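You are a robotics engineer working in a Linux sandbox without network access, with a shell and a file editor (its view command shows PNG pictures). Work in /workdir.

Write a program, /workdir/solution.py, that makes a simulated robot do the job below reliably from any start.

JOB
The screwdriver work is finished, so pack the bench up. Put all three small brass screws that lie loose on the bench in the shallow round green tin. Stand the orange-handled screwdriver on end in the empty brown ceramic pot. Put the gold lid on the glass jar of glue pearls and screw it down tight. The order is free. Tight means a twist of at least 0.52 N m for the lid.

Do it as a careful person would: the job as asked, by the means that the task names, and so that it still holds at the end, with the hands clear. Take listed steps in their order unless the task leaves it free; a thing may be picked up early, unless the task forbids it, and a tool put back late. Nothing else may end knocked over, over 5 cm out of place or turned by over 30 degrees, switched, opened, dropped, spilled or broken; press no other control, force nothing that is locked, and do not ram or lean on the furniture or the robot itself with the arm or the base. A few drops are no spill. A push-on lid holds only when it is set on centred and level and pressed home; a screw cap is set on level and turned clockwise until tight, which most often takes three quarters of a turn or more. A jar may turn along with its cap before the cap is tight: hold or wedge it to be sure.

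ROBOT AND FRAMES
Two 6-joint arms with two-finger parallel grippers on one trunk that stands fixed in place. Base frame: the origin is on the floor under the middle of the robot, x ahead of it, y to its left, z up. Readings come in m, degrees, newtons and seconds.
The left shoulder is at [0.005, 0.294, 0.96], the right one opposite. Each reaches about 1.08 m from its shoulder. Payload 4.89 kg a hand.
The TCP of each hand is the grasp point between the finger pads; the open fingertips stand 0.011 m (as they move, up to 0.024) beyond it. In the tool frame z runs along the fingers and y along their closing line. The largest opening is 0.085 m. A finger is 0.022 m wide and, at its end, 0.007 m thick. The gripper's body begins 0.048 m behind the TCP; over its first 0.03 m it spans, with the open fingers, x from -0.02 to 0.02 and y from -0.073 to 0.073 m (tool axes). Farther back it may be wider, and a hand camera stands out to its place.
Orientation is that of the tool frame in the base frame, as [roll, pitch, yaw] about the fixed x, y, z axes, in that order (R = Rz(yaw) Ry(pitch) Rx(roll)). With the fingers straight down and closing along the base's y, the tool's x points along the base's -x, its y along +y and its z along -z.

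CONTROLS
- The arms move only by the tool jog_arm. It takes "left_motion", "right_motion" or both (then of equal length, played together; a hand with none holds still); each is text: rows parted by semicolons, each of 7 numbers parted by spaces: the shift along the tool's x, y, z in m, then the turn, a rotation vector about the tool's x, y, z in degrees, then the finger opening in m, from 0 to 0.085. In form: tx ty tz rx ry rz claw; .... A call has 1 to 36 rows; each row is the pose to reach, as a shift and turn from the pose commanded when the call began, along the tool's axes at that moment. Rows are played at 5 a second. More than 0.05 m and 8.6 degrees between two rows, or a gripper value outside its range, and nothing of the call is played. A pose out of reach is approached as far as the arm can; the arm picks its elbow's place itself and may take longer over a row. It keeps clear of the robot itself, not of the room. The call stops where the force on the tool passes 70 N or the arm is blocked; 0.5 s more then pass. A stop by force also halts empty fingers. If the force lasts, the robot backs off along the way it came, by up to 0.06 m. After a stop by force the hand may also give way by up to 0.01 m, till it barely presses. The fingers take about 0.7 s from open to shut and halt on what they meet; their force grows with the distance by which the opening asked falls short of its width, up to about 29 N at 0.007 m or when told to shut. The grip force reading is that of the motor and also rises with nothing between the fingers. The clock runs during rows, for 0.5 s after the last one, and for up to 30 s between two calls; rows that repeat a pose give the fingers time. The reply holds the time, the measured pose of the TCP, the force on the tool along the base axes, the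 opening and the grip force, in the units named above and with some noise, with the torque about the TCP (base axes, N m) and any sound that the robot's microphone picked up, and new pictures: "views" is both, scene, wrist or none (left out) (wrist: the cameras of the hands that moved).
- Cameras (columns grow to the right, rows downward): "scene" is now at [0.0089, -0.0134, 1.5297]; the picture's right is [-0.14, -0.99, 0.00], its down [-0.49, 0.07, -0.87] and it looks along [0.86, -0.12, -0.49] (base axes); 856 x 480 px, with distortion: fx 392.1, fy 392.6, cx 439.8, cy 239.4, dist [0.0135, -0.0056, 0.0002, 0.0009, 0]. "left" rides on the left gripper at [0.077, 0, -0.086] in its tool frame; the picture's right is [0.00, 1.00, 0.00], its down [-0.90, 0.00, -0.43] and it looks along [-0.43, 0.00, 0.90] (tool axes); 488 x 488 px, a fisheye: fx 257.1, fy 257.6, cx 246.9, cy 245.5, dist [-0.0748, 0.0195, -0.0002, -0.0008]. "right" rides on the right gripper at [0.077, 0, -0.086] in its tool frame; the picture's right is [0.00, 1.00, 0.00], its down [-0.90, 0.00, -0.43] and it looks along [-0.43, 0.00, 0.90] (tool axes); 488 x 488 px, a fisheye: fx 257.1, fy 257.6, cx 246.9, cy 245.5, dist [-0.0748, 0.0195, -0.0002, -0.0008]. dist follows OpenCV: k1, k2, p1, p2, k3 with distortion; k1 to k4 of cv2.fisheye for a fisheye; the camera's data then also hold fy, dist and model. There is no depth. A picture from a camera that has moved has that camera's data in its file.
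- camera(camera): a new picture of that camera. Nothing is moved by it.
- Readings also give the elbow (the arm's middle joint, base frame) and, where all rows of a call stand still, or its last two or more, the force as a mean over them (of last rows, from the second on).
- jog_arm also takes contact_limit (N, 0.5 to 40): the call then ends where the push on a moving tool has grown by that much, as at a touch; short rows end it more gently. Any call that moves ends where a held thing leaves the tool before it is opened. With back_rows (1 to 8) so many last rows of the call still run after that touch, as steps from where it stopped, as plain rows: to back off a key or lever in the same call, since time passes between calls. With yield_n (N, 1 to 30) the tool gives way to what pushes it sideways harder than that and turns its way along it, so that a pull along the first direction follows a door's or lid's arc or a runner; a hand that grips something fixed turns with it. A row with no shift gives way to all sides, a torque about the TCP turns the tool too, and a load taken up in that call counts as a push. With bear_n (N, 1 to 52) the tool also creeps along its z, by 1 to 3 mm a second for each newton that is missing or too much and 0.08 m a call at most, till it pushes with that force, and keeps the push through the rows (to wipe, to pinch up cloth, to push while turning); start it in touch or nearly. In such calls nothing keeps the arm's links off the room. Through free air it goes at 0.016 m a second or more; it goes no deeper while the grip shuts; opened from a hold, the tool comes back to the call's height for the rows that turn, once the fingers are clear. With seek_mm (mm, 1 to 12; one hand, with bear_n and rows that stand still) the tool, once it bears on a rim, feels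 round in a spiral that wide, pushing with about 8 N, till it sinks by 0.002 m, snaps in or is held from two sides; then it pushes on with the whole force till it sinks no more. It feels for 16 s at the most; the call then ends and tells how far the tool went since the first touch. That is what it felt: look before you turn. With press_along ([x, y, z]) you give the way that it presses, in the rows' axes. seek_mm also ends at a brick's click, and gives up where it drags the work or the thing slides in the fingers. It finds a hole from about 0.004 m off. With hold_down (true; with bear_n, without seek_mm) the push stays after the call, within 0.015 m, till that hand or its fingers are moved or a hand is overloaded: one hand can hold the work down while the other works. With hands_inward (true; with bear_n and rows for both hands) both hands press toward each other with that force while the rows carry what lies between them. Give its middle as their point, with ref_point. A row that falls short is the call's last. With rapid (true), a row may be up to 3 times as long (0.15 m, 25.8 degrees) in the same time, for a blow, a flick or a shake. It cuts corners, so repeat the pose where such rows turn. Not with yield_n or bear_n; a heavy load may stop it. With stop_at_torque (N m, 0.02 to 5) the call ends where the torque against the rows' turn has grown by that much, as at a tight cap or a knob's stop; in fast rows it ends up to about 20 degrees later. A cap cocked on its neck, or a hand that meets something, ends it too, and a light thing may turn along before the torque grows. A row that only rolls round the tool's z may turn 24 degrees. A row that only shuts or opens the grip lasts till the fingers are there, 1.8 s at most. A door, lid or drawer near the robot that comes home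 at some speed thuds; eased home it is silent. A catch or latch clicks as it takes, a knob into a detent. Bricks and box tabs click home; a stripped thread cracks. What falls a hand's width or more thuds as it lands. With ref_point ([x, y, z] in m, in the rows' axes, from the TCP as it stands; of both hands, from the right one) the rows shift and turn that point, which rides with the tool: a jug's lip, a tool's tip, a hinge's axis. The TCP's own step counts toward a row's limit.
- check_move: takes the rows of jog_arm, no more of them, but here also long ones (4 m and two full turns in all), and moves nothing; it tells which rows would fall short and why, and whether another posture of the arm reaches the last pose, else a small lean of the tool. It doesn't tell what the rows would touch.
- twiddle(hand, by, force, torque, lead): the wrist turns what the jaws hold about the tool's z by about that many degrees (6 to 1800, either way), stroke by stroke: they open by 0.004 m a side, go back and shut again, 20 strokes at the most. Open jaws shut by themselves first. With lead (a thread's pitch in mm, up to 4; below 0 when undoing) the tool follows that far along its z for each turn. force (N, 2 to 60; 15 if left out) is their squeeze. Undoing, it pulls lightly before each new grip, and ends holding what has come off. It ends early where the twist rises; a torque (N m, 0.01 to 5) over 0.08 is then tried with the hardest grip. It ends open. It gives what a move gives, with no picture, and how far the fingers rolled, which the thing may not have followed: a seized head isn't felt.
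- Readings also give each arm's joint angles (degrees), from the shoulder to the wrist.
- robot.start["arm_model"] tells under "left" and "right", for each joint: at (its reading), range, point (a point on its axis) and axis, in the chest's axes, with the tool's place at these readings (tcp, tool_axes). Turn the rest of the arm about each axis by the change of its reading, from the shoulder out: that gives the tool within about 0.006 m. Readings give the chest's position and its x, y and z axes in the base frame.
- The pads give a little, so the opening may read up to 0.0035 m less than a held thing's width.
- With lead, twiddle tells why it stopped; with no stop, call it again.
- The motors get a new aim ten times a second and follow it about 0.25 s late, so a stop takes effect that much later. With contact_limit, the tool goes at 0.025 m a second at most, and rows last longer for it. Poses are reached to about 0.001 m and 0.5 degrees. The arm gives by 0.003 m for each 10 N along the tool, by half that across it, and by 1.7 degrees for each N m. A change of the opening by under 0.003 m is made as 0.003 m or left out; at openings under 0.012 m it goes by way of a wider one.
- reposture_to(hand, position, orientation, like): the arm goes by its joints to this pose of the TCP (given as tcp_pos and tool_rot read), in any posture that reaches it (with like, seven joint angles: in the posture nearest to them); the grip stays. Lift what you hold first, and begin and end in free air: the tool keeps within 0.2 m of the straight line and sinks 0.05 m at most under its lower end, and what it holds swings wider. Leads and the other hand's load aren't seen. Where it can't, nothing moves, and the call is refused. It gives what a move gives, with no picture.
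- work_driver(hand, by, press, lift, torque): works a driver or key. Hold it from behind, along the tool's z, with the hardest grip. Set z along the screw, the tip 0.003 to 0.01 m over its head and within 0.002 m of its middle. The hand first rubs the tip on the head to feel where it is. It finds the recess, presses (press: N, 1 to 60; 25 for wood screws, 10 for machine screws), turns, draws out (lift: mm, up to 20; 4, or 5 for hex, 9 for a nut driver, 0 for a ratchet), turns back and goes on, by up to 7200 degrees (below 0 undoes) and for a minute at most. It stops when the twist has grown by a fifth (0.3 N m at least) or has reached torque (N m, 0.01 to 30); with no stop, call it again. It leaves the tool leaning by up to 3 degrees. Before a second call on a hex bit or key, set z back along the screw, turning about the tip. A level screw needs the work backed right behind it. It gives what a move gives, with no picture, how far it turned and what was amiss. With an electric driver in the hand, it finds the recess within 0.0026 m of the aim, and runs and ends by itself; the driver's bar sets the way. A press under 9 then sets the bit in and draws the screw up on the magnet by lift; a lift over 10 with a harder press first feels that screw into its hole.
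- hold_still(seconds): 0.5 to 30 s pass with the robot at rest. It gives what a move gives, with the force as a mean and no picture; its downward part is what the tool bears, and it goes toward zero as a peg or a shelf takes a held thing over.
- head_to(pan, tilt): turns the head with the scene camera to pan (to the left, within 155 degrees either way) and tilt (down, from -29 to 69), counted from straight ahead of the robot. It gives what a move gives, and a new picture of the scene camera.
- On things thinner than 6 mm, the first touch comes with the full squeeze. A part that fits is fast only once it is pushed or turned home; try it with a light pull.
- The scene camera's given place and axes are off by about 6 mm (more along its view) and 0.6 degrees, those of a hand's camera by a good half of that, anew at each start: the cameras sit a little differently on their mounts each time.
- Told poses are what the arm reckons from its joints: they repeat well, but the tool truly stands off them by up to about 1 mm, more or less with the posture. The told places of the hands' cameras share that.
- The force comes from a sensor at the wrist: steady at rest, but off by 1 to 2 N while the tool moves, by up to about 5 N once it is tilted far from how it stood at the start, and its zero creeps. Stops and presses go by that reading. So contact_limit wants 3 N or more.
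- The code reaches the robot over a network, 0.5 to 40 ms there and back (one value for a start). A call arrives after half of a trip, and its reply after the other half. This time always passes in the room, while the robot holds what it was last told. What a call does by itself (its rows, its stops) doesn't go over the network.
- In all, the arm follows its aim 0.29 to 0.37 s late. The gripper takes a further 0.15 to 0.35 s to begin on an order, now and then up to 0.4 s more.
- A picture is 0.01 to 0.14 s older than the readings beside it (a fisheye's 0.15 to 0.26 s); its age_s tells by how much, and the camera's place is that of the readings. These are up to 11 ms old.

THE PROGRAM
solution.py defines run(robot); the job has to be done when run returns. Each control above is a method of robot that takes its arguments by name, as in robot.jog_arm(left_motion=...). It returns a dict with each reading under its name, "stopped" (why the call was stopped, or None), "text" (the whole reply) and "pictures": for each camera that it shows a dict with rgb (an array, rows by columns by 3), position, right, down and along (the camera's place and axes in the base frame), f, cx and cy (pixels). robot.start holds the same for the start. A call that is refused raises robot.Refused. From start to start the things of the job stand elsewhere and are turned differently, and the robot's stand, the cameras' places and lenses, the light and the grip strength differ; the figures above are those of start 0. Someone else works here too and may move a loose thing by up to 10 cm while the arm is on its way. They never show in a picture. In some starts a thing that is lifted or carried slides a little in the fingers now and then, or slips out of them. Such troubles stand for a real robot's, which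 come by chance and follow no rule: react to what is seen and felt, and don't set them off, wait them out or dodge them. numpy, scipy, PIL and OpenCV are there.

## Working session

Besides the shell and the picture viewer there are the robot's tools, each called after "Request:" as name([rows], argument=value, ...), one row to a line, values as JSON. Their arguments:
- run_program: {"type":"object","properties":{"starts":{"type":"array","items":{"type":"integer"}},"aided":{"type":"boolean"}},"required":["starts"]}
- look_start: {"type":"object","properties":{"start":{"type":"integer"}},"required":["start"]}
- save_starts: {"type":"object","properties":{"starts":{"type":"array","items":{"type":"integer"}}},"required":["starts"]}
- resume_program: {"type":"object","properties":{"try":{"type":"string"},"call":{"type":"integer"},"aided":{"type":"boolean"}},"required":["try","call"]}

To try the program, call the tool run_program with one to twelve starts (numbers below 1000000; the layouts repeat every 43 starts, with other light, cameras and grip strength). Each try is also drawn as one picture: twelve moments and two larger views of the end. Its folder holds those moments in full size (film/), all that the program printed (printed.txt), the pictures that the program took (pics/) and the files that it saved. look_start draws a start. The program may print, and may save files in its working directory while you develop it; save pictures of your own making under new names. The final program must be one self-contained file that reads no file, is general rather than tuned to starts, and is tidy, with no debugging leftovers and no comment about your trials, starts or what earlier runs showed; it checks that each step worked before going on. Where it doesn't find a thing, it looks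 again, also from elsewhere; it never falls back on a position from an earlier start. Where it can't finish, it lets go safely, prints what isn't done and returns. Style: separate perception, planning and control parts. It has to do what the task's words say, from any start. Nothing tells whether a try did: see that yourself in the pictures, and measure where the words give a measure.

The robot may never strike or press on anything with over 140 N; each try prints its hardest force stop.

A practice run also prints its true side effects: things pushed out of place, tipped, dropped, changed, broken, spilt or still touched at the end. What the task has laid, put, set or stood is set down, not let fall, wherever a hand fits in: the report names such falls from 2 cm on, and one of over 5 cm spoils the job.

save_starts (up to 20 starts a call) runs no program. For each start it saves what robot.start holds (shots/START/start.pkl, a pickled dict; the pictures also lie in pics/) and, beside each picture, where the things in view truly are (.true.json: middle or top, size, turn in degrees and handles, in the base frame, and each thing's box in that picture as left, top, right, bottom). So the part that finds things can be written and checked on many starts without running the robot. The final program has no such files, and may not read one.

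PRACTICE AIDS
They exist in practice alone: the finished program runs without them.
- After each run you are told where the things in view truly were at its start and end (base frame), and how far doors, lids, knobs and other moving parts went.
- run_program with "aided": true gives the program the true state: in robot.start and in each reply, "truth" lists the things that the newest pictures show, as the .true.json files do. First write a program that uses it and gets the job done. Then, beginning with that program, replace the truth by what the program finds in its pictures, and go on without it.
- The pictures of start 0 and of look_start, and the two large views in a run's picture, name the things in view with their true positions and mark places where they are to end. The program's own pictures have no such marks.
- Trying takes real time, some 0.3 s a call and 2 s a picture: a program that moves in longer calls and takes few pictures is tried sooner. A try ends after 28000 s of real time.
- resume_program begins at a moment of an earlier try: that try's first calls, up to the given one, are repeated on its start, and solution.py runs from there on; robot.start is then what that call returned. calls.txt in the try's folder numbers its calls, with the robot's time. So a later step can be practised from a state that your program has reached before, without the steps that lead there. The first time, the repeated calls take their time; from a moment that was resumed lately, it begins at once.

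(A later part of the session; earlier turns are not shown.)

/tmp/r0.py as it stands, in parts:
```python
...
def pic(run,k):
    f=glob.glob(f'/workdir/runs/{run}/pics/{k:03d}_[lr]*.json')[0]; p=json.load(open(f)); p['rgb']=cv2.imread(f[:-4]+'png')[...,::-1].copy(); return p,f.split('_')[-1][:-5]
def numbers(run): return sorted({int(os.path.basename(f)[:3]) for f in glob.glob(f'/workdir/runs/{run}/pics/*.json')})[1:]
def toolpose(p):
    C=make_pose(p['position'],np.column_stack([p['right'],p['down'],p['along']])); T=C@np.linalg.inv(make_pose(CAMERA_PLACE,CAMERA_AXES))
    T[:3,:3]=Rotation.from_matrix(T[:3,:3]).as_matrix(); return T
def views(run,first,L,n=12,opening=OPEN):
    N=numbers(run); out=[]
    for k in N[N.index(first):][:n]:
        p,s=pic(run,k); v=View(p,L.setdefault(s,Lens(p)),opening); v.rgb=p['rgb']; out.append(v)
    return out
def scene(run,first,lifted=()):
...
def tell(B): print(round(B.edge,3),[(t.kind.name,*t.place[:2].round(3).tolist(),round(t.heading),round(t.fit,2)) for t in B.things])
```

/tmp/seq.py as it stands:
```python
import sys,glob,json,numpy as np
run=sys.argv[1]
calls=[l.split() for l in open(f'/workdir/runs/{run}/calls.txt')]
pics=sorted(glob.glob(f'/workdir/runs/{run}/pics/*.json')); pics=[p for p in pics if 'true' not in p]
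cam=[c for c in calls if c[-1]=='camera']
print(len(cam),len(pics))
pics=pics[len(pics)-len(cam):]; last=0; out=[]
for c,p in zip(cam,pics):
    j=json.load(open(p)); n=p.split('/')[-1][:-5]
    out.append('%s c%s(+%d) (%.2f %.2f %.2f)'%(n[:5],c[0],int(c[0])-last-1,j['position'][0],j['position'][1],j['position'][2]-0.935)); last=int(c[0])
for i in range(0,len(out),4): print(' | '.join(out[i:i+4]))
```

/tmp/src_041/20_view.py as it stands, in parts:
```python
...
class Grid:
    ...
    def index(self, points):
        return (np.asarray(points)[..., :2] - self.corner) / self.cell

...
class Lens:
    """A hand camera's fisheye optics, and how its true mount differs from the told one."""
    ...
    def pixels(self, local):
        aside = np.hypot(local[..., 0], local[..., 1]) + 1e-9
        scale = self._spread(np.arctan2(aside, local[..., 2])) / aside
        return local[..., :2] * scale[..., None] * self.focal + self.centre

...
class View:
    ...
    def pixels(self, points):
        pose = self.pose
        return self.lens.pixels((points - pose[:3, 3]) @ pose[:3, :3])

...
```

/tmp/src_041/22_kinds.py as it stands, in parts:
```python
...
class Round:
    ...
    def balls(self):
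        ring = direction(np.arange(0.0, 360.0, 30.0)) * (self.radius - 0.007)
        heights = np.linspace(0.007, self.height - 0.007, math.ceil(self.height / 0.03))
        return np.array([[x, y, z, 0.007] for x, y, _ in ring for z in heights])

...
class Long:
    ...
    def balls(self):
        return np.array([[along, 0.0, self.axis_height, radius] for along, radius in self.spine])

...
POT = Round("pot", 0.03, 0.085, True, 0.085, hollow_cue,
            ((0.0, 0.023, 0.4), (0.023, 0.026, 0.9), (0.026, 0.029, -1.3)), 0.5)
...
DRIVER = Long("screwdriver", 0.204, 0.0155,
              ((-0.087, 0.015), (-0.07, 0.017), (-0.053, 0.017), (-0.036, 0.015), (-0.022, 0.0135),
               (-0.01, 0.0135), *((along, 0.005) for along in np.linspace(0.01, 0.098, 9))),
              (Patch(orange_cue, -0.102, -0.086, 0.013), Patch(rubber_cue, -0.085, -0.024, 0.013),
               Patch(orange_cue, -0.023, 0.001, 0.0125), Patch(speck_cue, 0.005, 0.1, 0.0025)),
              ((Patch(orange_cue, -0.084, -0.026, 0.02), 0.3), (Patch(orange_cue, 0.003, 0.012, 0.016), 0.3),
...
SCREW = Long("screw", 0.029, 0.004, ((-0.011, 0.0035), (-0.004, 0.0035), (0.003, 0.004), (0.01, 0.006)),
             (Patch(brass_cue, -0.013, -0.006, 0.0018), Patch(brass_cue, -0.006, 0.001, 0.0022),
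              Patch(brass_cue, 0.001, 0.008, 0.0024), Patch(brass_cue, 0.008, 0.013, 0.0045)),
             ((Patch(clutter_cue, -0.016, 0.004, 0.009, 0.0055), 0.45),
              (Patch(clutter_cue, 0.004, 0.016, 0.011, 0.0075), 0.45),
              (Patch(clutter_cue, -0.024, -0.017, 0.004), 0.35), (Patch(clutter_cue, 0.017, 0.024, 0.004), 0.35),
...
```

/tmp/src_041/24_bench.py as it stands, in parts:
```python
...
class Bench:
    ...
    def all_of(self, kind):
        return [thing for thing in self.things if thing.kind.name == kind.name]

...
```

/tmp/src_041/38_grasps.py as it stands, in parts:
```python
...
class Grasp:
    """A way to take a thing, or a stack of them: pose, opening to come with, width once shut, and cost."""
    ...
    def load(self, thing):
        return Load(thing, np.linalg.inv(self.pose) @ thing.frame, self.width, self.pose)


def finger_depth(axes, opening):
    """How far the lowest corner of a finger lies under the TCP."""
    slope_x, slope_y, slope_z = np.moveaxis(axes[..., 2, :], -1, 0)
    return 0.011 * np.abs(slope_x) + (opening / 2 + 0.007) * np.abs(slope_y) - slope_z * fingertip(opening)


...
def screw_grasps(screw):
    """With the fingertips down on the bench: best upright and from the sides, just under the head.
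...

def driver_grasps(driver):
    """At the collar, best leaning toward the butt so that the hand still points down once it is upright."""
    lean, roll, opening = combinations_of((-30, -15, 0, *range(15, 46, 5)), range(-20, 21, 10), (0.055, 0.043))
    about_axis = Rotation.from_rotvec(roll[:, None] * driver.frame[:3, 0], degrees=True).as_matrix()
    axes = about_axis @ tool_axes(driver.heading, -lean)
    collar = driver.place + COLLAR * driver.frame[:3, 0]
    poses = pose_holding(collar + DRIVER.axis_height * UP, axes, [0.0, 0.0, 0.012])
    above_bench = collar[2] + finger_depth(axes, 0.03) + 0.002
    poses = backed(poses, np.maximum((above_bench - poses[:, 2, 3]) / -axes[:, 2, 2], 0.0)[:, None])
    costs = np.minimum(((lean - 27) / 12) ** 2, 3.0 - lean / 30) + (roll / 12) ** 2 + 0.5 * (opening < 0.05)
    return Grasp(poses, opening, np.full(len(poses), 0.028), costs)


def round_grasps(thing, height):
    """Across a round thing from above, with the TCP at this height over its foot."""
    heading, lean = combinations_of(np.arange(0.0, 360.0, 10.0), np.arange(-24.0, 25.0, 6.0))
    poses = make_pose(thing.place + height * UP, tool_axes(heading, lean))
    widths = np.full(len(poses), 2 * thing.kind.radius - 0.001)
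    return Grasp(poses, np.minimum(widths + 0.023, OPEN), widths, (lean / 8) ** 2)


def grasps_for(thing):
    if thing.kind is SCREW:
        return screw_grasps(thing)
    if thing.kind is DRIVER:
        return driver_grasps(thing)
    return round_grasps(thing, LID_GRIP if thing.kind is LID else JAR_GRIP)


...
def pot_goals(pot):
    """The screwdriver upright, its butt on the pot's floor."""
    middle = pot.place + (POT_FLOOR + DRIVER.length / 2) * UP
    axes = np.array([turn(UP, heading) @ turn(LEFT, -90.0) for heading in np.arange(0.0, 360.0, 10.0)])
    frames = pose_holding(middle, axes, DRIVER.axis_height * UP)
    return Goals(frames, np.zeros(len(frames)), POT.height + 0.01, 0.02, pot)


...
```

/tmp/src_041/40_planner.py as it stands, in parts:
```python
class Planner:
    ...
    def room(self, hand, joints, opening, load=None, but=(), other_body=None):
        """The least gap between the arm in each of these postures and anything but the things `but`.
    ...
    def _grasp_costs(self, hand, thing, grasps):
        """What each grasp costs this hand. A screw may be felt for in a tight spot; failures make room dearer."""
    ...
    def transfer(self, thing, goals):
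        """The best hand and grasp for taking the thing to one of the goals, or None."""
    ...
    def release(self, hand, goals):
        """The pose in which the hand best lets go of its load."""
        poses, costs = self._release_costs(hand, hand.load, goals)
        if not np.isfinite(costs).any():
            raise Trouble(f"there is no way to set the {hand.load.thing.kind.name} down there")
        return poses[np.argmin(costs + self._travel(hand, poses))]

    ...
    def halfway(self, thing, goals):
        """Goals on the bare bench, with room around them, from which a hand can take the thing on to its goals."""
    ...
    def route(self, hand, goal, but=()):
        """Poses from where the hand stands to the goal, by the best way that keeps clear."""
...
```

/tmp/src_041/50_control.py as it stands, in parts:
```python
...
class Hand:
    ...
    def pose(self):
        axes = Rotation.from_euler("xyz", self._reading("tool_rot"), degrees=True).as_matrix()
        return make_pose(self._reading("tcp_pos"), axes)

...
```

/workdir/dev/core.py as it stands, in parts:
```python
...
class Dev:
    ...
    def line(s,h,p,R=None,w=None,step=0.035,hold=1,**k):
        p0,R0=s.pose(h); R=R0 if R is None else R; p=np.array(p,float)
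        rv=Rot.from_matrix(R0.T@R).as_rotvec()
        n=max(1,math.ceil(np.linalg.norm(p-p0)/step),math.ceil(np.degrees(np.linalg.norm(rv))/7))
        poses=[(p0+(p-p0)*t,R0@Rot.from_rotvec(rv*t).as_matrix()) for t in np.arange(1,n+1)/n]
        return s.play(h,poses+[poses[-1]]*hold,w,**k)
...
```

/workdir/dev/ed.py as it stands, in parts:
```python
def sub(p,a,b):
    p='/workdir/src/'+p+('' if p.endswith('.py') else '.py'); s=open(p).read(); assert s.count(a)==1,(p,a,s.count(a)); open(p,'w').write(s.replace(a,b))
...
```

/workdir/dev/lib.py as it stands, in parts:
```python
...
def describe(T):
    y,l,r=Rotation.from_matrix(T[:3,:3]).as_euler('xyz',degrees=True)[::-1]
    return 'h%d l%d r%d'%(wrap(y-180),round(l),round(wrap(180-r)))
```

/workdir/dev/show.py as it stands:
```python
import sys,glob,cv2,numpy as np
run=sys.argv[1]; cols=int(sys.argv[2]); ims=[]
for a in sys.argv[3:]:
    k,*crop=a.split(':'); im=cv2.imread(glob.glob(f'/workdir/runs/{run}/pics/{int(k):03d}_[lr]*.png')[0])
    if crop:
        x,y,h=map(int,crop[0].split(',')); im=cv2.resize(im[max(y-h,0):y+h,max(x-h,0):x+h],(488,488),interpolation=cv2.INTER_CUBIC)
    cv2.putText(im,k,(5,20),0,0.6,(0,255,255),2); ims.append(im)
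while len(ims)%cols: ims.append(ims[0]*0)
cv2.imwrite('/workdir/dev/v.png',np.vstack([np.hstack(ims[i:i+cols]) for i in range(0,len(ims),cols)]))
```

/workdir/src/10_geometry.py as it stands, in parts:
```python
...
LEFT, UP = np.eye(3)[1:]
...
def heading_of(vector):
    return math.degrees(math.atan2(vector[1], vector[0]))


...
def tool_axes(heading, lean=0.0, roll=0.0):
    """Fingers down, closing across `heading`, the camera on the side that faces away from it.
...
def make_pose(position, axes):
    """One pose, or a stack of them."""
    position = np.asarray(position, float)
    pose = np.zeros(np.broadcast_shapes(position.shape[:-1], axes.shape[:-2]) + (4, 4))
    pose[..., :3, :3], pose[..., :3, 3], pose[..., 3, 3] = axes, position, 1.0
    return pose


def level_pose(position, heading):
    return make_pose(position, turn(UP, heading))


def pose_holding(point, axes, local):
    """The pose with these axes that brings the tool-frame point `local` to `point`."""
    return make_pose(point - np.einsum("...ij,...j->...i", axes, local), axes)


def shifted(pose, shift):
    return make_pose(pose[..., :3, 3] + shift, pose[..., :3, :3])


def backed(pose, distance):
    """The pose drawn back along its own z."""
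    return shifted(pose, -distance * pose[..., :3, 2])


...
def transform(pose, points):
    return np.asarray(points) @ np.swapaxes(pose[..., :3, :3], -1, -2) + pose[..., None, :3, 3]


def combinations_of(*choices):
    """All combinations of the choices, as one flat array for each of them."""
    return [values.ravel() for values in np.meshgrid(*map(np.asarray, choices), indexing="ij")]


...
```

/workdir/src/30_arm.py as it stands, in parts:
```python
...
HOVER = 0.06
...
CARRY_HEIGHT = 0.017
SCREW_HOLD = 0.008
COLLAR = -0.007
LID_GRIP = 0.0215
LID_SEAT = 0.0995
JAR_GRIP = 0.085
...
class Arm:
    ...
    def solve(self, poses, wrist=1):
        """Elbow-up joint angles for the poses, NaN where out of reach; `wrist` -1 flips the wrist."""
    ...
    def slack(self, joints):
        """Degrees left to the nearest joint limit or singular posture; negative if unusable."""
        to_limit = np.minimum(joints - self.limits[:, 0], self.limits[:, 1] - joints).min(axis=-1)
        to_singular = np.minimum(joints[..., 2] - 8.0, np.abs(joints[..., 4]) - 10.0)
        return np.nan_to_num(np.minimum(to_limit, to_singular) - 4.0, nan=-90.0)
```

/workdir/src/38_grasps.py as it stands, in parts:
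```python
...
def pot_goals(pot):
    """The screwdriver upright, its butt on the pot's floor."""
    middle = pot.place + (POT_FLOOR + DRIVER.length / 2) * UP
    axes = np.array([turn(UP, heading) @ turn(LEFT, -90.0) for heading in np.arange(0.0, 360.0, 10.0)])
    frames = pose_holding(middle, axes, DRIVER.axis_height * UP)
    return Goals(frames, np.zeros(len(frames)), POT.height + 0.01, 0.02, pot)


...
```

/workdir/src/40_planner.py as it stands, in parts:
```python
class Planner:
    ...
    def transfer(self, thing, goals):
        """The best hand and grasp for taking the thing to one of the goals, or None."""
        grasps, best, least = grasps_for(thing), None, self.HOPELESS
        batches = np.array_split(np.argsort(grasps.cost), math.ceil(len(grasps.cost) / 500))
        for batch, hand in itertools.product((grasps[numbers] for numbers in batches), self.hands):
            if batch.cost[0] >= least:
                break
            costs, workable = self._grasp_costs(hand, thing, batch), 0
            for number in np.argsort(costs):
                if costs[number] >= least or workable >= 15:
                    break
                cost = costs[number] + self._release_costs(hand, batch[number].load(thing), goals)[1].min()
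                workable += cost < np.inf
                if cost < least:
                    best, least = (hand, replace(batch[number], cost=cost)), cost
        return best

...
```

```bash
cd /workdir && python3 dev/show.py 041_start98486 3 263 265 280 285 287 305 && cat > /tmp/u1.py <<'E'
exec(open('/tmp/r0.py').read())
B,H,P,L=scene('041_start98486',276,('lid','screwdriver'))
tell(B)
drv=B.all_of(DRIVER)[0]; pot=B.all_of(POT)[0]
print(P.transfer(drv,pot_goals(pot)))
g=grasps_for(drv)
for h in H:
    c=P._grasp_costs(h,drv,g); print(h.side,np.sort(c)[:5].round(1))
    for o in np.unique(g.opening):
        poses=g.pose[g.opening==o]; j=h.arm.solve(poses); ok=h.arm.slack(j)>0
        r=P.room(h,j[ok],o,but=(drv,)); n=np.argsort(-r)[:4]; print(o,[(describe(poses[ok][k]),round(r[k]*1000,1)) for k in n])
im=(np.clip(B.relief/0.08,0,1)*255).astype(np.uint8); im=cv2.cvtColor(im,cv2.COLOR_GRAY2BGR)
im=cv2.resize(im,None,fx=2,fy=2,interpolation=cv2.INTER_NEAREST)
for t in B.things:
    for b in t.kind.balls():
        p=transform(t.frame,b[None,:3])[0]; i=B.AREA.index(p)*2; cv2.circle(im,(int(i[1]),int(i[0])),int(b[3]*1000),(0,200,255),1)
cv2.imwrite('/workdir/dev/v2.png',im[::-1,::-1])
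E
OMP_NUM_THREADS=1 timeout 500 python3 /tmp/u1.py
```

```text
0.63 [('tin', 0.827, -0.291, 0, 0.73), ('pot', 0.784, 0.097, 0, 0.96), ('jar', 0.787, 0.192, 0, 0.65), ('screwdriver', 0.792, 0.042, -22, 0.57), ('screw', 0.801, 0.358, 18, 0.23)]
None
left [inf inf inf inf inf]
0.043 [('h-19 l15 r-10', np.float64(-8.9)), ('h-24 l15 r10', np.float64(-11.2)), ('h-22 l0 r10', np.float64(-11.5)), ('h-33 l28 r23', np.float64(-11.8))]
0.055 [('h-19 l15 r-10', np.float64(-8.9)), ('h-27 l29 r12', np.float64(-9.7)), ('h-22 l0 r20', np.float64(-10.5)), ('h-33 l28 r23', np.float64(-11.0))]
right [inf inf inf inf inf]
0.043 [('h-12 l-23 r22', np.float64(-3.0)), ('h-14 l-19 r21', np.float64(-4.1)), ('h-16 l-14 r21', np.float64(-5.1)), ('h-19 l15 r-10', np.float64(-8.9))]
0.055 [('h-12 l-23 r22', np.float64(-6.0)), ('h-14 l-19 r21', np.float64(-7.3)), ('h-16 l-14 r21', np.float64(-8.5)), ('h-19 l15 r-10', np.float64(-8.9))]
```

View /workdir/dev/v.png

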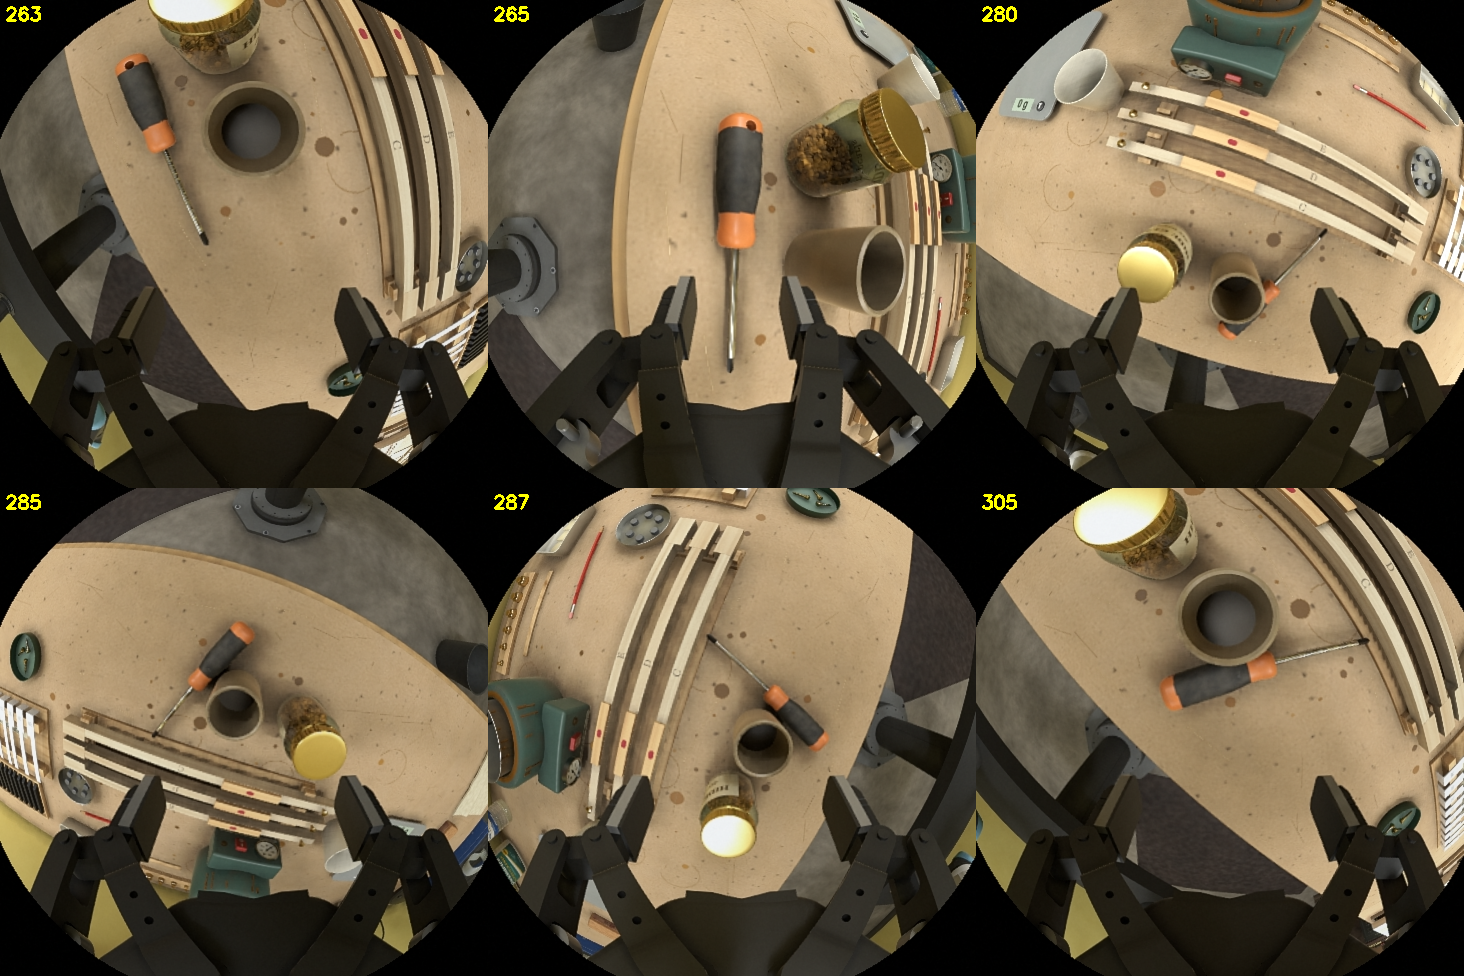

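View /workdir/dev/v2.png

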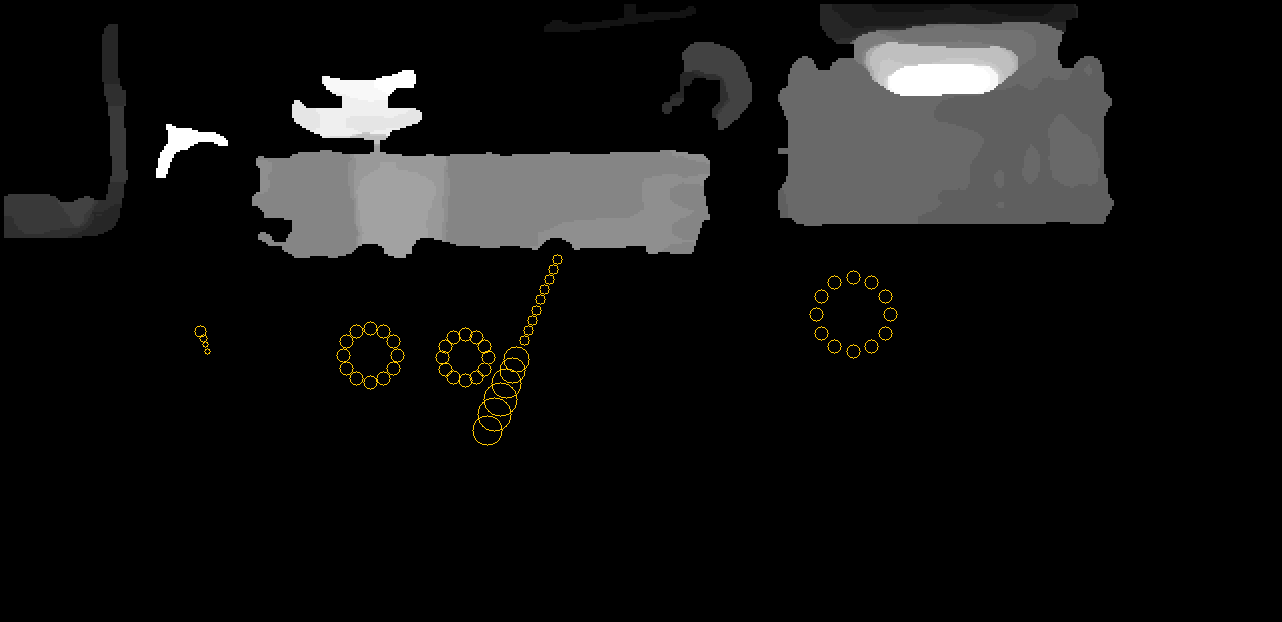

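```bash
cd /workdir && cat > dev/sheet.py <<'E'
# usage: sheet.py RUNPREFIX start:tinx,tiny,jarx,jary,potx,poty ...   (last close view of each target)
exec(open('/tmp/r0.py').read())
pre=sys.argv[1]; rows=[]
for a in sys.argv[2:]:
    st,v=a.split(':'); v=np.array(v.split(','),float).reshape(3,2); run=f'{pre}_start{st}'; row=[]
    N=numbers(run)
    for (x,y),z,r in zip(v,(0.945,1.03,1.04),(0.055,0.07,0.075)):
        pt=np.array([x,y,z])
        for k in N[::-1]:
            p,s=pic(run,k); C=make_pose(p['position'],np.column_stack([p['right'],p['down'],p['along']])); loc=(pt-C[:3,3])@C[:3,:3]
            d=np.linalg.norm(loc)
            if loc[2]>0.85*d and d<0.27 and loc[1]<0.3*d: break
        u=Lens(p).pixels(loc); h=257*r/d
        M=np.array([[100/h,0,100-u[0]*100/h],[0,100/h,100-u[1]*100/h]])
        im=cv2.warpAffine(p['rgb'][...,::-1].copy(),M,(200,200),flags=cv2.INTER_CUBIC); cv2.putText(im,f'{st} #{k}/{N[-1]}',(3,14),0,0.45,(0,255,255),1); row.append(im)
    rows.append(np.hstack(row))
if len(rows)%2: rows.append(rows[0]*0)
cv2.imwrite('/workdir/dev/v.png',np.vstack([np.hstack(rows[i:i+2]) for i in range(0,len(rows),2)]))
E
python3 dev/sheet.py 041 42:.812,-.369,.672,.265,.742,.027 51911:.764,-.442,.761,.334,.822,-.163 98486:.828,-.294,.789,.191,.786,.097 12071:.727,-.331,.716,.359,.795,.036 34213:.698,-.318,.691,-.007,.656,-.136 22655:.837,-.322,.773,.381,.787,.054 40534:.694,-.318,.69,-.003,.656,-.136 22463:.858,-.404,.724,.336,.867,.005 83997:.872,-.534,.858,.017,.889,-.239 10698:.716,-.428,.739,.063,.734,-.099 46071:.872,-.534,.858,.017,.889,-.24 77055:.812,-.369,.671,.269,.741,.028; python3 /tmp/seq.py 041_start51911; python3 /tmp/seq.py 041_start40534
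```

```text
74 77
004_l c3(+2) (0.70 0.39 0.27) | 007_l c5(+1) (0.84 0.35 0.27) | 009_l c7(+1) (0.84 0.20 0.27) | 012_l c9(+1) (0.60 0.25 0.27)
014_l c11(+1) (0.68 0.12 0.27) | 017_l c13(+1) (0.84 0.07 0.27) | 021_r c16(+2) (0.68 -0.52 0.27) | 024_r c18(+1) (0.86 -0.43 0.27)
027_r c20(+1) (0.68 -0.32 0.27) | 029_r c22(+1) (0.86 -0.22 0.27) | 032_r c24(+1) (0.80 -0.09 0.27) | 034_r c26(+1) (0.62 -0.12 0.27)
039_r c29(+2) (0.76 -0.44 0.20) | 042_r c31(+1) (0.65 -0.22 0.17) | 056_r c42(+10) (0.73 -0.43 0.16) | 063_r c48(+5) (0.76 -0.44 0.20)
066_r c50(+1) (0.59 -0.24 0.17) | 085_l c65(+14) (0.72 0.44 0.27) | 087_l c67(+1) (0.84 0.40 0.27) | 089_l c69(+1) (0.86 0.25 0.27)
092_l c71(+1) (0.62 0.30 0.27) | 094_l c73(+1) (0.70 0.17 0.27) | 096_l c75(+1) (0.88 0.11 0.27) | 100_r c78(+2) (0.70 -0.47 0.27)
102_r c80(+1) (0.88 -0.38 0.27) | 105_r c82(+1) (0.70 -0.27 0.27) | 107_r c84(+1) (0.88 -0.17 0.27) | 109_r c86(+1) (0.79 -0.06 0.27)
112_r c88(+1) (0.64 -0.07 0.27) | 116_r c91(+2) (0.76 -0.44 0.20) | 118_r c93(+1) (0.87 -0.14 0.17) | 131_r c104(+10) (0.79 -0.46 0.15)
137_r c110(+5) (0.76 -0.44 0.20) | 140_r c112(+1) (0.81 -0.29 0.20) | 143_l c115(+2) (0.73 0.34 0.27) | 145_l c117(+1) (0.83 0.31 0.27)
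148_l c119(+1) (0.89 0.15 0.27) | 150_l c121(+1) (0.63 0.20 0.27) | 152_l c123(+1) (0.71 0.07 0.27) | 154_l c125(+1) (0.87 0.02 0.27)
158_r c128(+2) (0.71 -0.57 0.27) | 160_r c130(+1) (0.89 -0.48 0.27) | 162_r c132(+1) (0.71 -0.37 0.27) | 164_r c134(+1) (0.89 -0.27 0.27)
167_r c136(+1) (0.81 -0.15 0.27) | 169_r c138(+1) (0.65 -0.17 0.27) | 173_r c141(+2) (0.76 -0.44 0.20) | 175_r c143(+1) (0.81 -0.29 0.20)
183_l c150(+6) (0.67 0.41 0.27) | 185_l c152(+1) (0.83 0.37 0.27) | 187_l c154(+1) (0.83 0.22 0.27) | 189_l c156(+1) (0.57 0.27 0.27)
191_l c158(+1) (0.65 0.14 0.27) | 193_l c160(+1) (0.83 0.08 0.27) | 197_r c163(+2) (0.65 -0.50 0.27) | 199_r c165(+1) (0.83 -0.41 0.27)
201_r c167(+1) (0.65 -0.30 0.27) | 203_r c169(+1) (0.83 -0.20 0.27) | 205_r c171(+1) (0.79 -0.07 0.27) | 208_r c173(+1) (0.59 -0.10 0.27)
212_r c176(+2) (0.76 -0.44 0.20) | 214_r c178(+1) (0.82 -0.35 0.17) | 225_r c189(+10) (0.75 -0.46 0.15) | 232_r c195(+5) (0.76 -0.44 0.20)
235_l c198(+2) (0.76 0.33 0.26) | 238_l c201(+2) (0.72 0.17 0.16) | 245_l c207(+5) (0.74 0.30 0.22) | 271_l c232(+24) (0.76 0.33 0.27)
277_l c237(+4) (0.76 0.33 0.27) | 313_r c271(+33) (0.82 -0.16 0.23) | 316_r c273(+1) (0.65 -0.06 0.19) | 323_r c280(+6) (0.75 -0.24 0.17)
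326_r c283(+2) (0.74 -0.26 0.07) | 329_r c286(+2) (0.71 -0.30 0.09)
67 70
004_l c3(+2) (0.70 0.39 0.27) | 006_l c5(+1) (0.84 0.35 0.27) | 009_l c7(+1) (0.84 0.21 0.27) | 011_l c9(+1) (0.60 0.25 0.27)
014_l c11(+1) (0.68 0.12 0.27) | 016_l c13(+1) (0.84 0.07 0.27) | 020_r c16(+2) (0.68 -0.52 0.27) | 023_r c18(+1) (0.86 -0.43 0.27)
026_r c20(+1) (0.68 -0.32 0.27) | 028_r c22(+1) (0.86 -0.22 0.27) | 031_r c24(+1) (0.81 -0.09 0.27) | 033_r c26(+1) (0.62 -0.12 0.27)
038_r c29(+2) (0.70 -0.32 0.20) | 040_r c31(+1) (0.76 -0.22 0.17) | 060_l c46(+14) (0.72 0.44 0.27) | 062_l c48(+1) (0.84 0.40 0.27)
064_l c50(+1) (0.86 0.25 0.27) | 067_l c52(+1) (0.62 0.30 0.27) | 069_l c54(+1) (0.70 0.17 0.27) | 071_l c56(+1) (0.88 0.11 0.27)
075_r c59(+2) (0.70 -0.47 0.27) | 078_r c61(+1) (0.88 -0.38 0.27) | 080_r c63(+1) (0.70 -0.27 0.27) | 083_r c65(+1) (0.88 -0.17 0.27)
085_r c67(+1) (0.79 -0.06 0.27) | 087_r c69(+1) (0.64 -0.07 0.27) | 092_r c72(+2) (0.70 -0.32 0.20) | 094_r c74(+1) (0.72 -0.27 0.17)
107_r c85(+10) (0.68 -0.35 0.15) | 114_r c91(+5) (0.70 -0.32 0.20) | 116_r c93(+1) (0.85 -0.06 0.15) | 128_r c104(+10) (0.68 -0.36 0.13)
135_r c110(+5) (0.70 -0.32 0.20) | 138_r c112(+1) (0.96 -0.07 0.20) | 142_r c115(+2) (1.00 -0.06 0.19) | 150_r c122(+6) (0.99 -0.05 0.19)
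152_r c124(+1) (0.96 -0.07 0.20) | 154_r c126(+1) (0.95 -0.02 0.20) | 156_r c128(+1) (0.96 -0.13 0.20) | 160_l c131(+2) (0.73 0.34 0.27)
162_l c133(+1) (0.83 0.31 0.27) | 164_l c135(+1) (0.89 0.15 0.27) | 166_l c137(+1) (0.63 0.20 0.27) | 169_l c139(+1) (0.71 0.07 0.27)
171_l c141(+1) (0.87 0.02 0.27) | 174_r c144(+2) (0.71 -0.57 0.27) | 176_r c146(+1) (0.89 -0.48 0.27) | 179_r c148(+1) (0.71 -0.37 0.27)
181_r c150(+1) (0.89 -0.27 0.27) | 183_r c152(+1) (0.82 -0.15 0.27) | 185_r c154(+1) (0.65 -0.17 0.27) | 189_r c157(+2) (0.70 -0.32 0.20)
191_r c159(+1) (1.00 -0.09 0.20) | 193_r c161(+1) (0.89 -0.15 0.11) | 196_r c163(+1) (1.00 -0.10 0.20) | 216_r c182(+18) (0.72 -0.34 0.18)
223_r c188(+5) (0.70 -0.32 0.20) | 225_r c190(+1) (0.69 -0.00 0.26) | 228_l c193(+2) (0.76 0.33 0.17) | 235_l c199(+5) (0.70 0.02 0.23)
278_l c240(+40) (0.69 -0.00 0.27) | 283_l c245(+4) (0.69 -0.00 0.27) | 319_r c279(+33) (0.66 -0.14 0.23) | 322_r c281(+1) (0.65 0.20 0.19)
329_r c288(+6) (0.56 -0.10 0.17) | 332_r c291(+2) (0.54 -0.10 0.07) | 335_r c294(+2) (0.49 -0.08 0.09)
```

View /workdir/dev/v.png

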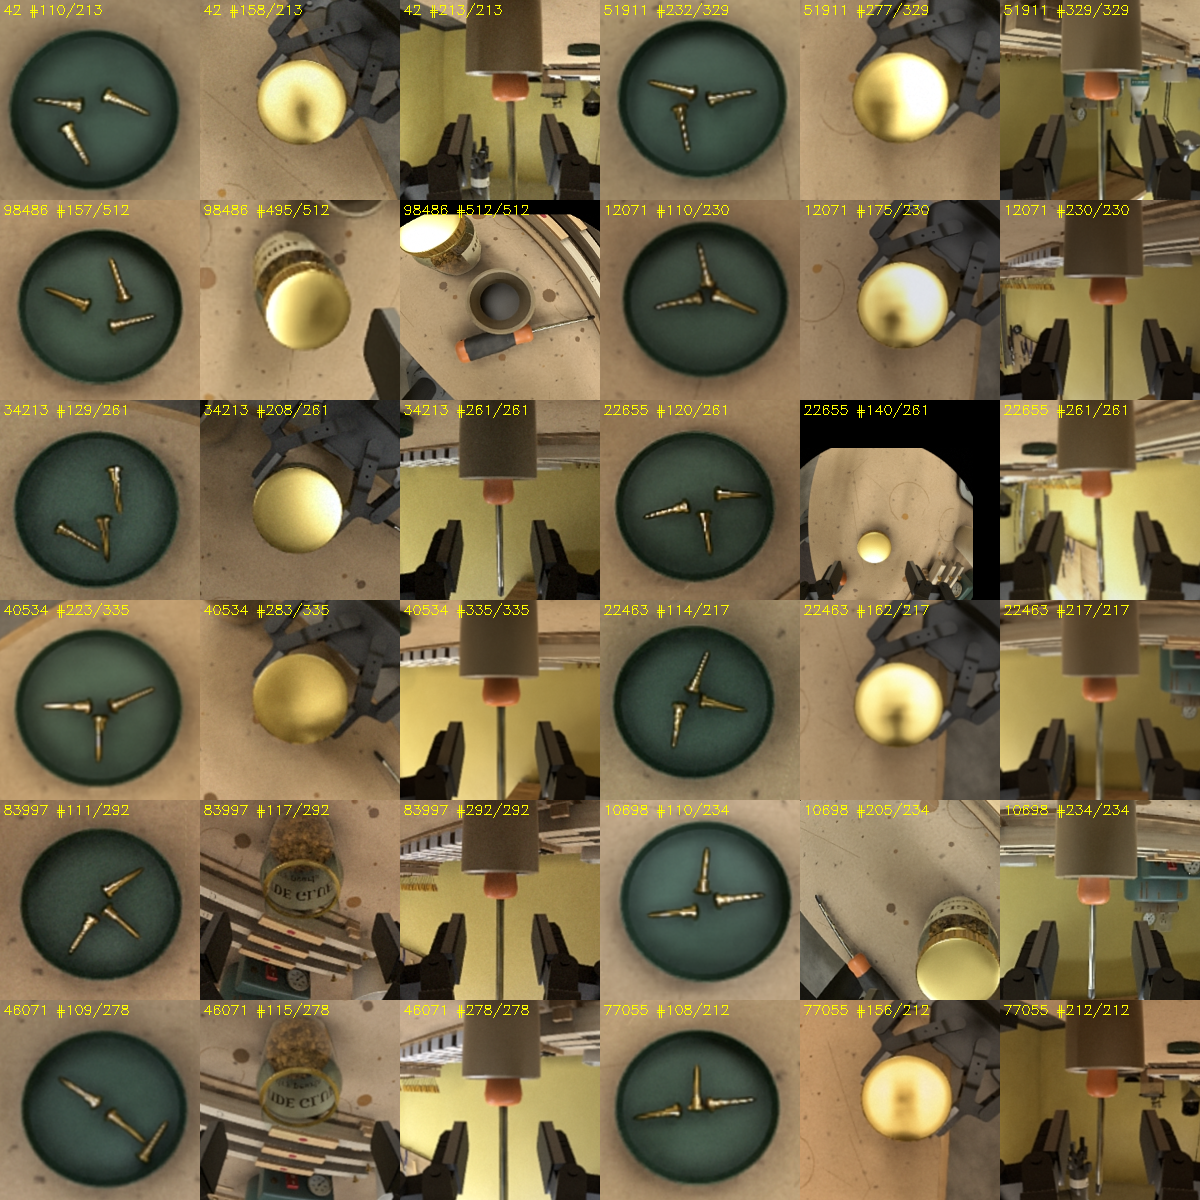

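```bash
cd /workdir && python3 - <<'E'
import cv2,glob,numpy as np
ims=[]
for s in (22655,83997,46071,10698):
    f=cv2.imread(f'runs/041_start{s}/film.png'); print(f.shape, sorted(glob.glob(f'runs/041_start{s}/film/*'))[-1])
    im=cv2.imread(sorted(glob.glob(f'runs/041_start{s}/film/*'))[-1]); print(im.shape)
    h,w=im.shape[:2]; c=cv2.resize(im[int(h*.18):int(h*.62),int(w*.08):int(w*.72)],None,fx=760/(w*.64),fy=760/(w*.64),interpolation=cv2.INTER_CUBIC); cv2.putText(c,str(s),(5,20),0,.7,(0,0,255),2); ims.append(c)
cv2.imwrite('dev/v.png',np.vstack([np.hstack(ims[:2]),np.hstack(ims[2:])]))
E
```

```text
(1000, 1280, 3) runs/041_start22655/film/11_559s.png
(400, 640, 3)
(1000, 1280, 3) runs/041_start83997/film/11_641s.png
(400, 640, 3)
(1000, 1280, 3) runs/041_start46071/film/11_631s.png
(400, 640, 3)
(1000, 1280, 3) runs/041_start10698/film/11_525s.png
(400, 640, 3)
```

View /workdir/dev/v.png

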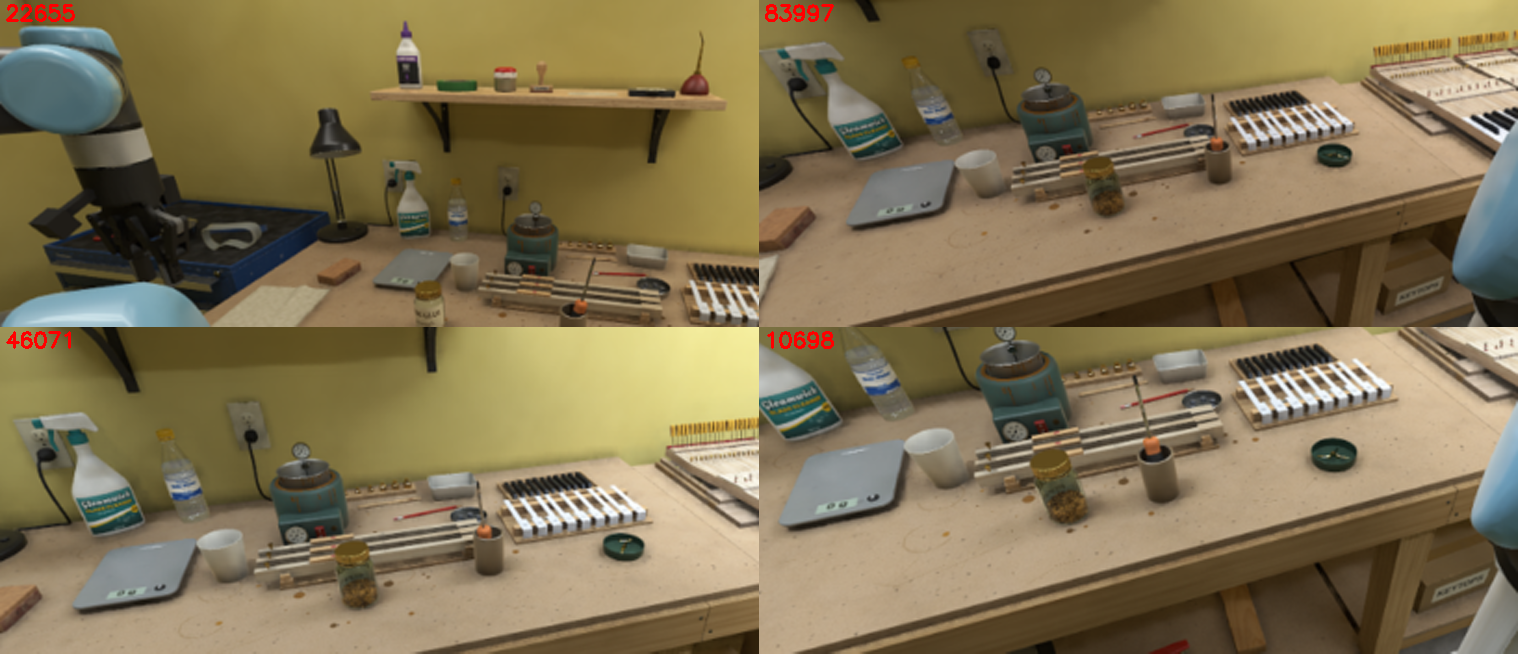

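```bash
cd /workdir && python3 - <<'E'
exec(open('/workdir/dev/ed.py').read())
sub('30_arm','COLLAR = -0.007\n','COLLAR = -0.007\nHANDLE = (-0.04, -0.06, -0.08)\n')
s=open('src/38_grasps.py').read()
a=s.index('def driver_grasps'); b=s.index('def round_grasps')
s=s[:a]+'''def driver_grasps(driver, holds):
    """At these places along it; best leaning toward the butt, so that the hand still points down once it is upright."""
    along, lean, roll, slack = combinations_of(
        holds, (-30, -15, 0, *range(15, 46, 5)), range(-20, 21, 10), (0.027, 0.015))
    about_axis = Rotation.from_rotvec(roll[:, None] * driver.frame[:3, 0], degrees=True).as_matrix()
    axes = about_axis @ tool_axes(driver.heading, -lean)
    points = driver.place + along[:, None] * driver.frame[:3, 0]
    poses = pose_holding(points + DRIVER.axis_height * UP, axes, [0.0, 0.0, 0.012])
    above_bench = points[:, 2] + finger_depth(axes, 0.03) + 0.002
    poses = backed(poses, np.maximum((above_bench - poses[:, 2, 3]) / -axes[:, 2, 2], 0.0)[:, None])
    widths = np.where(along == COLLAR, 0.028, 0.031)
    costs = (np.minimum(((lean - 27) / 12) ** 2, 3.0 - lean / 30) + (roll / 12) ** 2 + 0.5 * (slack < 0.02)
             + (COLLAR - along) / 0.05)
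    return Grasp(poses, widths + slack, widths, costs)


'''+s[b:]
s=s.replace('''def grasps_for(thing):
    if thing.kind is SCREW:
        return screw_grasps(thing)
    if thing.kind is DRIVER:
        return driver_grasps(thing)
''','''def grasps_for(thing, goals):
    """The ways to take a thing. The screwdriver goes into the pot by its collar, elsewhere also by its handle."""
    if thing.kind is SCREW:
        return screw_grasps(thing)
    if thing.kind is DRIVER:
        return driver_grasps(thing, (COLLAR,) if goals.target else (COLLAR, *HANDLE))
''')
open('src/38_grasps.py','w').write(s)
sub('40_planner','grasps_for(thing), None','grasps_for(thing, goals), None')
E
sed -n 1,29p dev/lib.py
cat > /tmp/u2.py <<'E'
exec(open('/tmp/r0.py').read())
B,H,P,L=scene('041_start98486',276,('lid','screwdriver'))
drv=B.all_of(DRIVER)[0]; pot=B.all_of(POT)[0]
G=pot_goals(pot); t=time.process_time()
print(P.transfer(drv,G)); W=P.halfway(drv,G); print(W.costs.round(1)); h,g=P.transfer(drv,W)
loc=np.linalg.inv(drv.frame)@g.pose
print(h.side,describe(g.pose),g.opening,g.cost,loc[:3,3].round(3),time.process_time()-t)
print('room',P.room(h,h.arm.solve(g.pose)[None],g.opening,but=(drv,)))
h.opening=g.opening; print(len(P.route(h,backed(g.pose,HOVER))))
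h.joints=h.arm.solve(shifted(g.pose,CARRY_HEIGHT*UP)); h.load=g.load(drv); h.width=g.width; h.opening=0
pose=P.release(h,W); print((pose@h.load.local)[:3,3],heading_of((pose@h.load.local)[:3,0]))
w=P.route(h,shifted(pose,W.rise*UP)); r=P.room(h,h.arm.solve(w),h.width,h.load)
for p,x in zip(w,r): F=p@h.load.local; print(F[:3,3].round(3),round(heading_of(F[:3,0])),describe(p),round(x*1000,1))
# handle width
v=views('041_start98486',265,L,1,0.055)[0]; F=level_pose([0.71,0.11,B.level+0.0155],-90)
a,b=np.mgrid[-0.11:0.02:0.00025,-0.03:0.03:0.00025]; pts=transform(F,np.dstack([a,b,0*a]))
im=cv2.remap(v.rgb[...,::-1].copy(),v.pixels(pts).astype(np.float32),None,cv2.INTER_CUBIC)
for k in range(0,240,20): cv2.line(im,(k,0),(k,8),(0,0,255),1)
cv2.imwrite('/workdir/dev/v.png',cv2.resize(im,None,fx=2,fy=2))
E
./build.sh; OMP_NUM_THREADS=1 timeout 500 python3 /tmp/u2.py
```

```text
import glob,pickle,sys,time
src=''.join(open(f).read() for f in sorted(glob.glob('/workdir/src/*.py')))
if 'class Trouble' not in src: src='class Trouble(Exception): pass\n'+src
open('/tmp/sol_all.py','w').write(src)
exec(compile(src,'/tmp/sol_all.py','exec'))
STARTS=sorted(int(f.split('/')[-1][:-4]) for f in glob.glob('/workdir/dev/data/*.pkl'))
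def load(i):
    d=pickle.load(open(f'/workdir/dev/data/{i}.pkl','rb')); L={}; V=[]
    V.append(None)
    for s,p,T in d['views'][1:]:
        L.setdefault(s,Lens(p)); v=View(p,L[s],OPEN); v.side=s; v.rgb=p['rgb']; V.append(v)
    tr={}
    for t in d['truth']: tr.setdefault(t['name'],[]).append(t)
    return V[0],V[1:],tr,d['off']
def topdown(a):
    return np.ascontiguousarray(a[::-1,::-1])
def save(img,name='/workdir/dev/v.png'):
    cv2.imwrite(name,np.clip(img,0,255).astype('u1')[...,::-1] if img.ndim==3 else np.clip(img,0,255).astype('u1'))
def loadc(i):
    sc,V,tr,off=load(i); z,a,b=pickle.load(open('/workdir/dev/mounts.pkl','rb'))[i]
    V[0].lens.mount=a; V[-1].lens.mount=b
    return sc,V,tr,off,z
class FakeHand:
    def __init__(s,side):
        s.side=side; s.arm=Arm(pickle.load(open('/workdir/shots/0/start.pkl','rb')),side); s.joints=PARKED.copy(); s.opening=s.width=OPEN; s.load=None; s.wrist=1
    @property
    def pose(s): return s.arm.poses(s.joints)
KINDS={'green tin':TIN,'brush jar':POT,'jar of glue pearls':JAR,'lid':LID,'cross screwdriver':DRIVER,'spare capstan':SCREW}
LAYOUTS=[i for i in STARTS if i<100]
2117 solution.py
None
[1.1 1.4 1.6 1.3 1.6 1.3 2.5 1.5 2.4 1.8 1.9 2.  1.7 1.7 1.8 1.7]
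right h-22 l15 r0 0.057999999999999996 6.483670867715536 [-0.083 -0.     0.027] 3.145926201
room [0.01311664]
26
[ 0.73       -0.09        0.93499574] 89.99999999999999
[0.792 0.042 0.952] -22 h-22 l15 r0 4.2
[0.793 0.039 0.97 ] -20 h-19 l14 r-1 6.8
[0.794 0.037 0.988] -17 h-16 l14 r-1 9.6
[0.796 0.033 0.999] -13 h-12 l13 r-2 15.3
[0.797 0.029 0.997] -8 h-7 l11 r-2 20.7
[0.798 0.025 0.997] -3 h-2 l10 r-3 18.4
[0.798 0.021 1.006] 2 h2 l9 r-3 26.2
[0.798 0.017 1.005] 7 h7 l8 r-3 23.1
[0.797 0.013 1.004] 12 h12 l7 r-3 20.8
[0.795 0.009 1.003] 17 h17 l7 r-2 19.8
[0.793 0.005 1.002] 22 h21 l6 r-2 20.6
[7.910e-01 1.000e-03 1.001e+00] 27 h26 l6 r-1 22.8
[ 0.788 -0.004  1.001] 32 h31 l5 r0 27.2
[ 0.786 -0.007  0.993] 35 h35 l5 r0 27.1
[ 0.784 -0.01   0.974] 38 h37 l5 r0 26.8
[ 0.781 -0.014  0.958] 42 h41 l6 r1 32.0
[ 0.777 -0.019  0.952] 47 h46 l6 r1 27.6
[ 0.773 -0.025  0.952] 52 h51 l6 r2 29.3
[ 0.768 -0.031  0.954] 56 h55 l7 r2 25.3
[ 0.763 -0.038  0.946] 61 h60 l8 r3 20.4
[ 0.758 -0.046  0.944] 66 h65 l9 r3 19.0
[ 0.752 -0.053  0.945] 71 h70 l10 r3 22.0
[ 0.747 -0.062  0.947] 76 h75 l11 r2 29.3
[ 0.741 -0.071  0.949] 81 h80 l13 r2 30.3
[ 0.736 -0.08   0.95 ] 85 h85 l14 r1 30.9
[ 0.73  -0.09   0.952] 90 h90 l15 r0 31.5
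[ 0.73  -0.09   0.952] 90 h90 l15 r0 31.5
```

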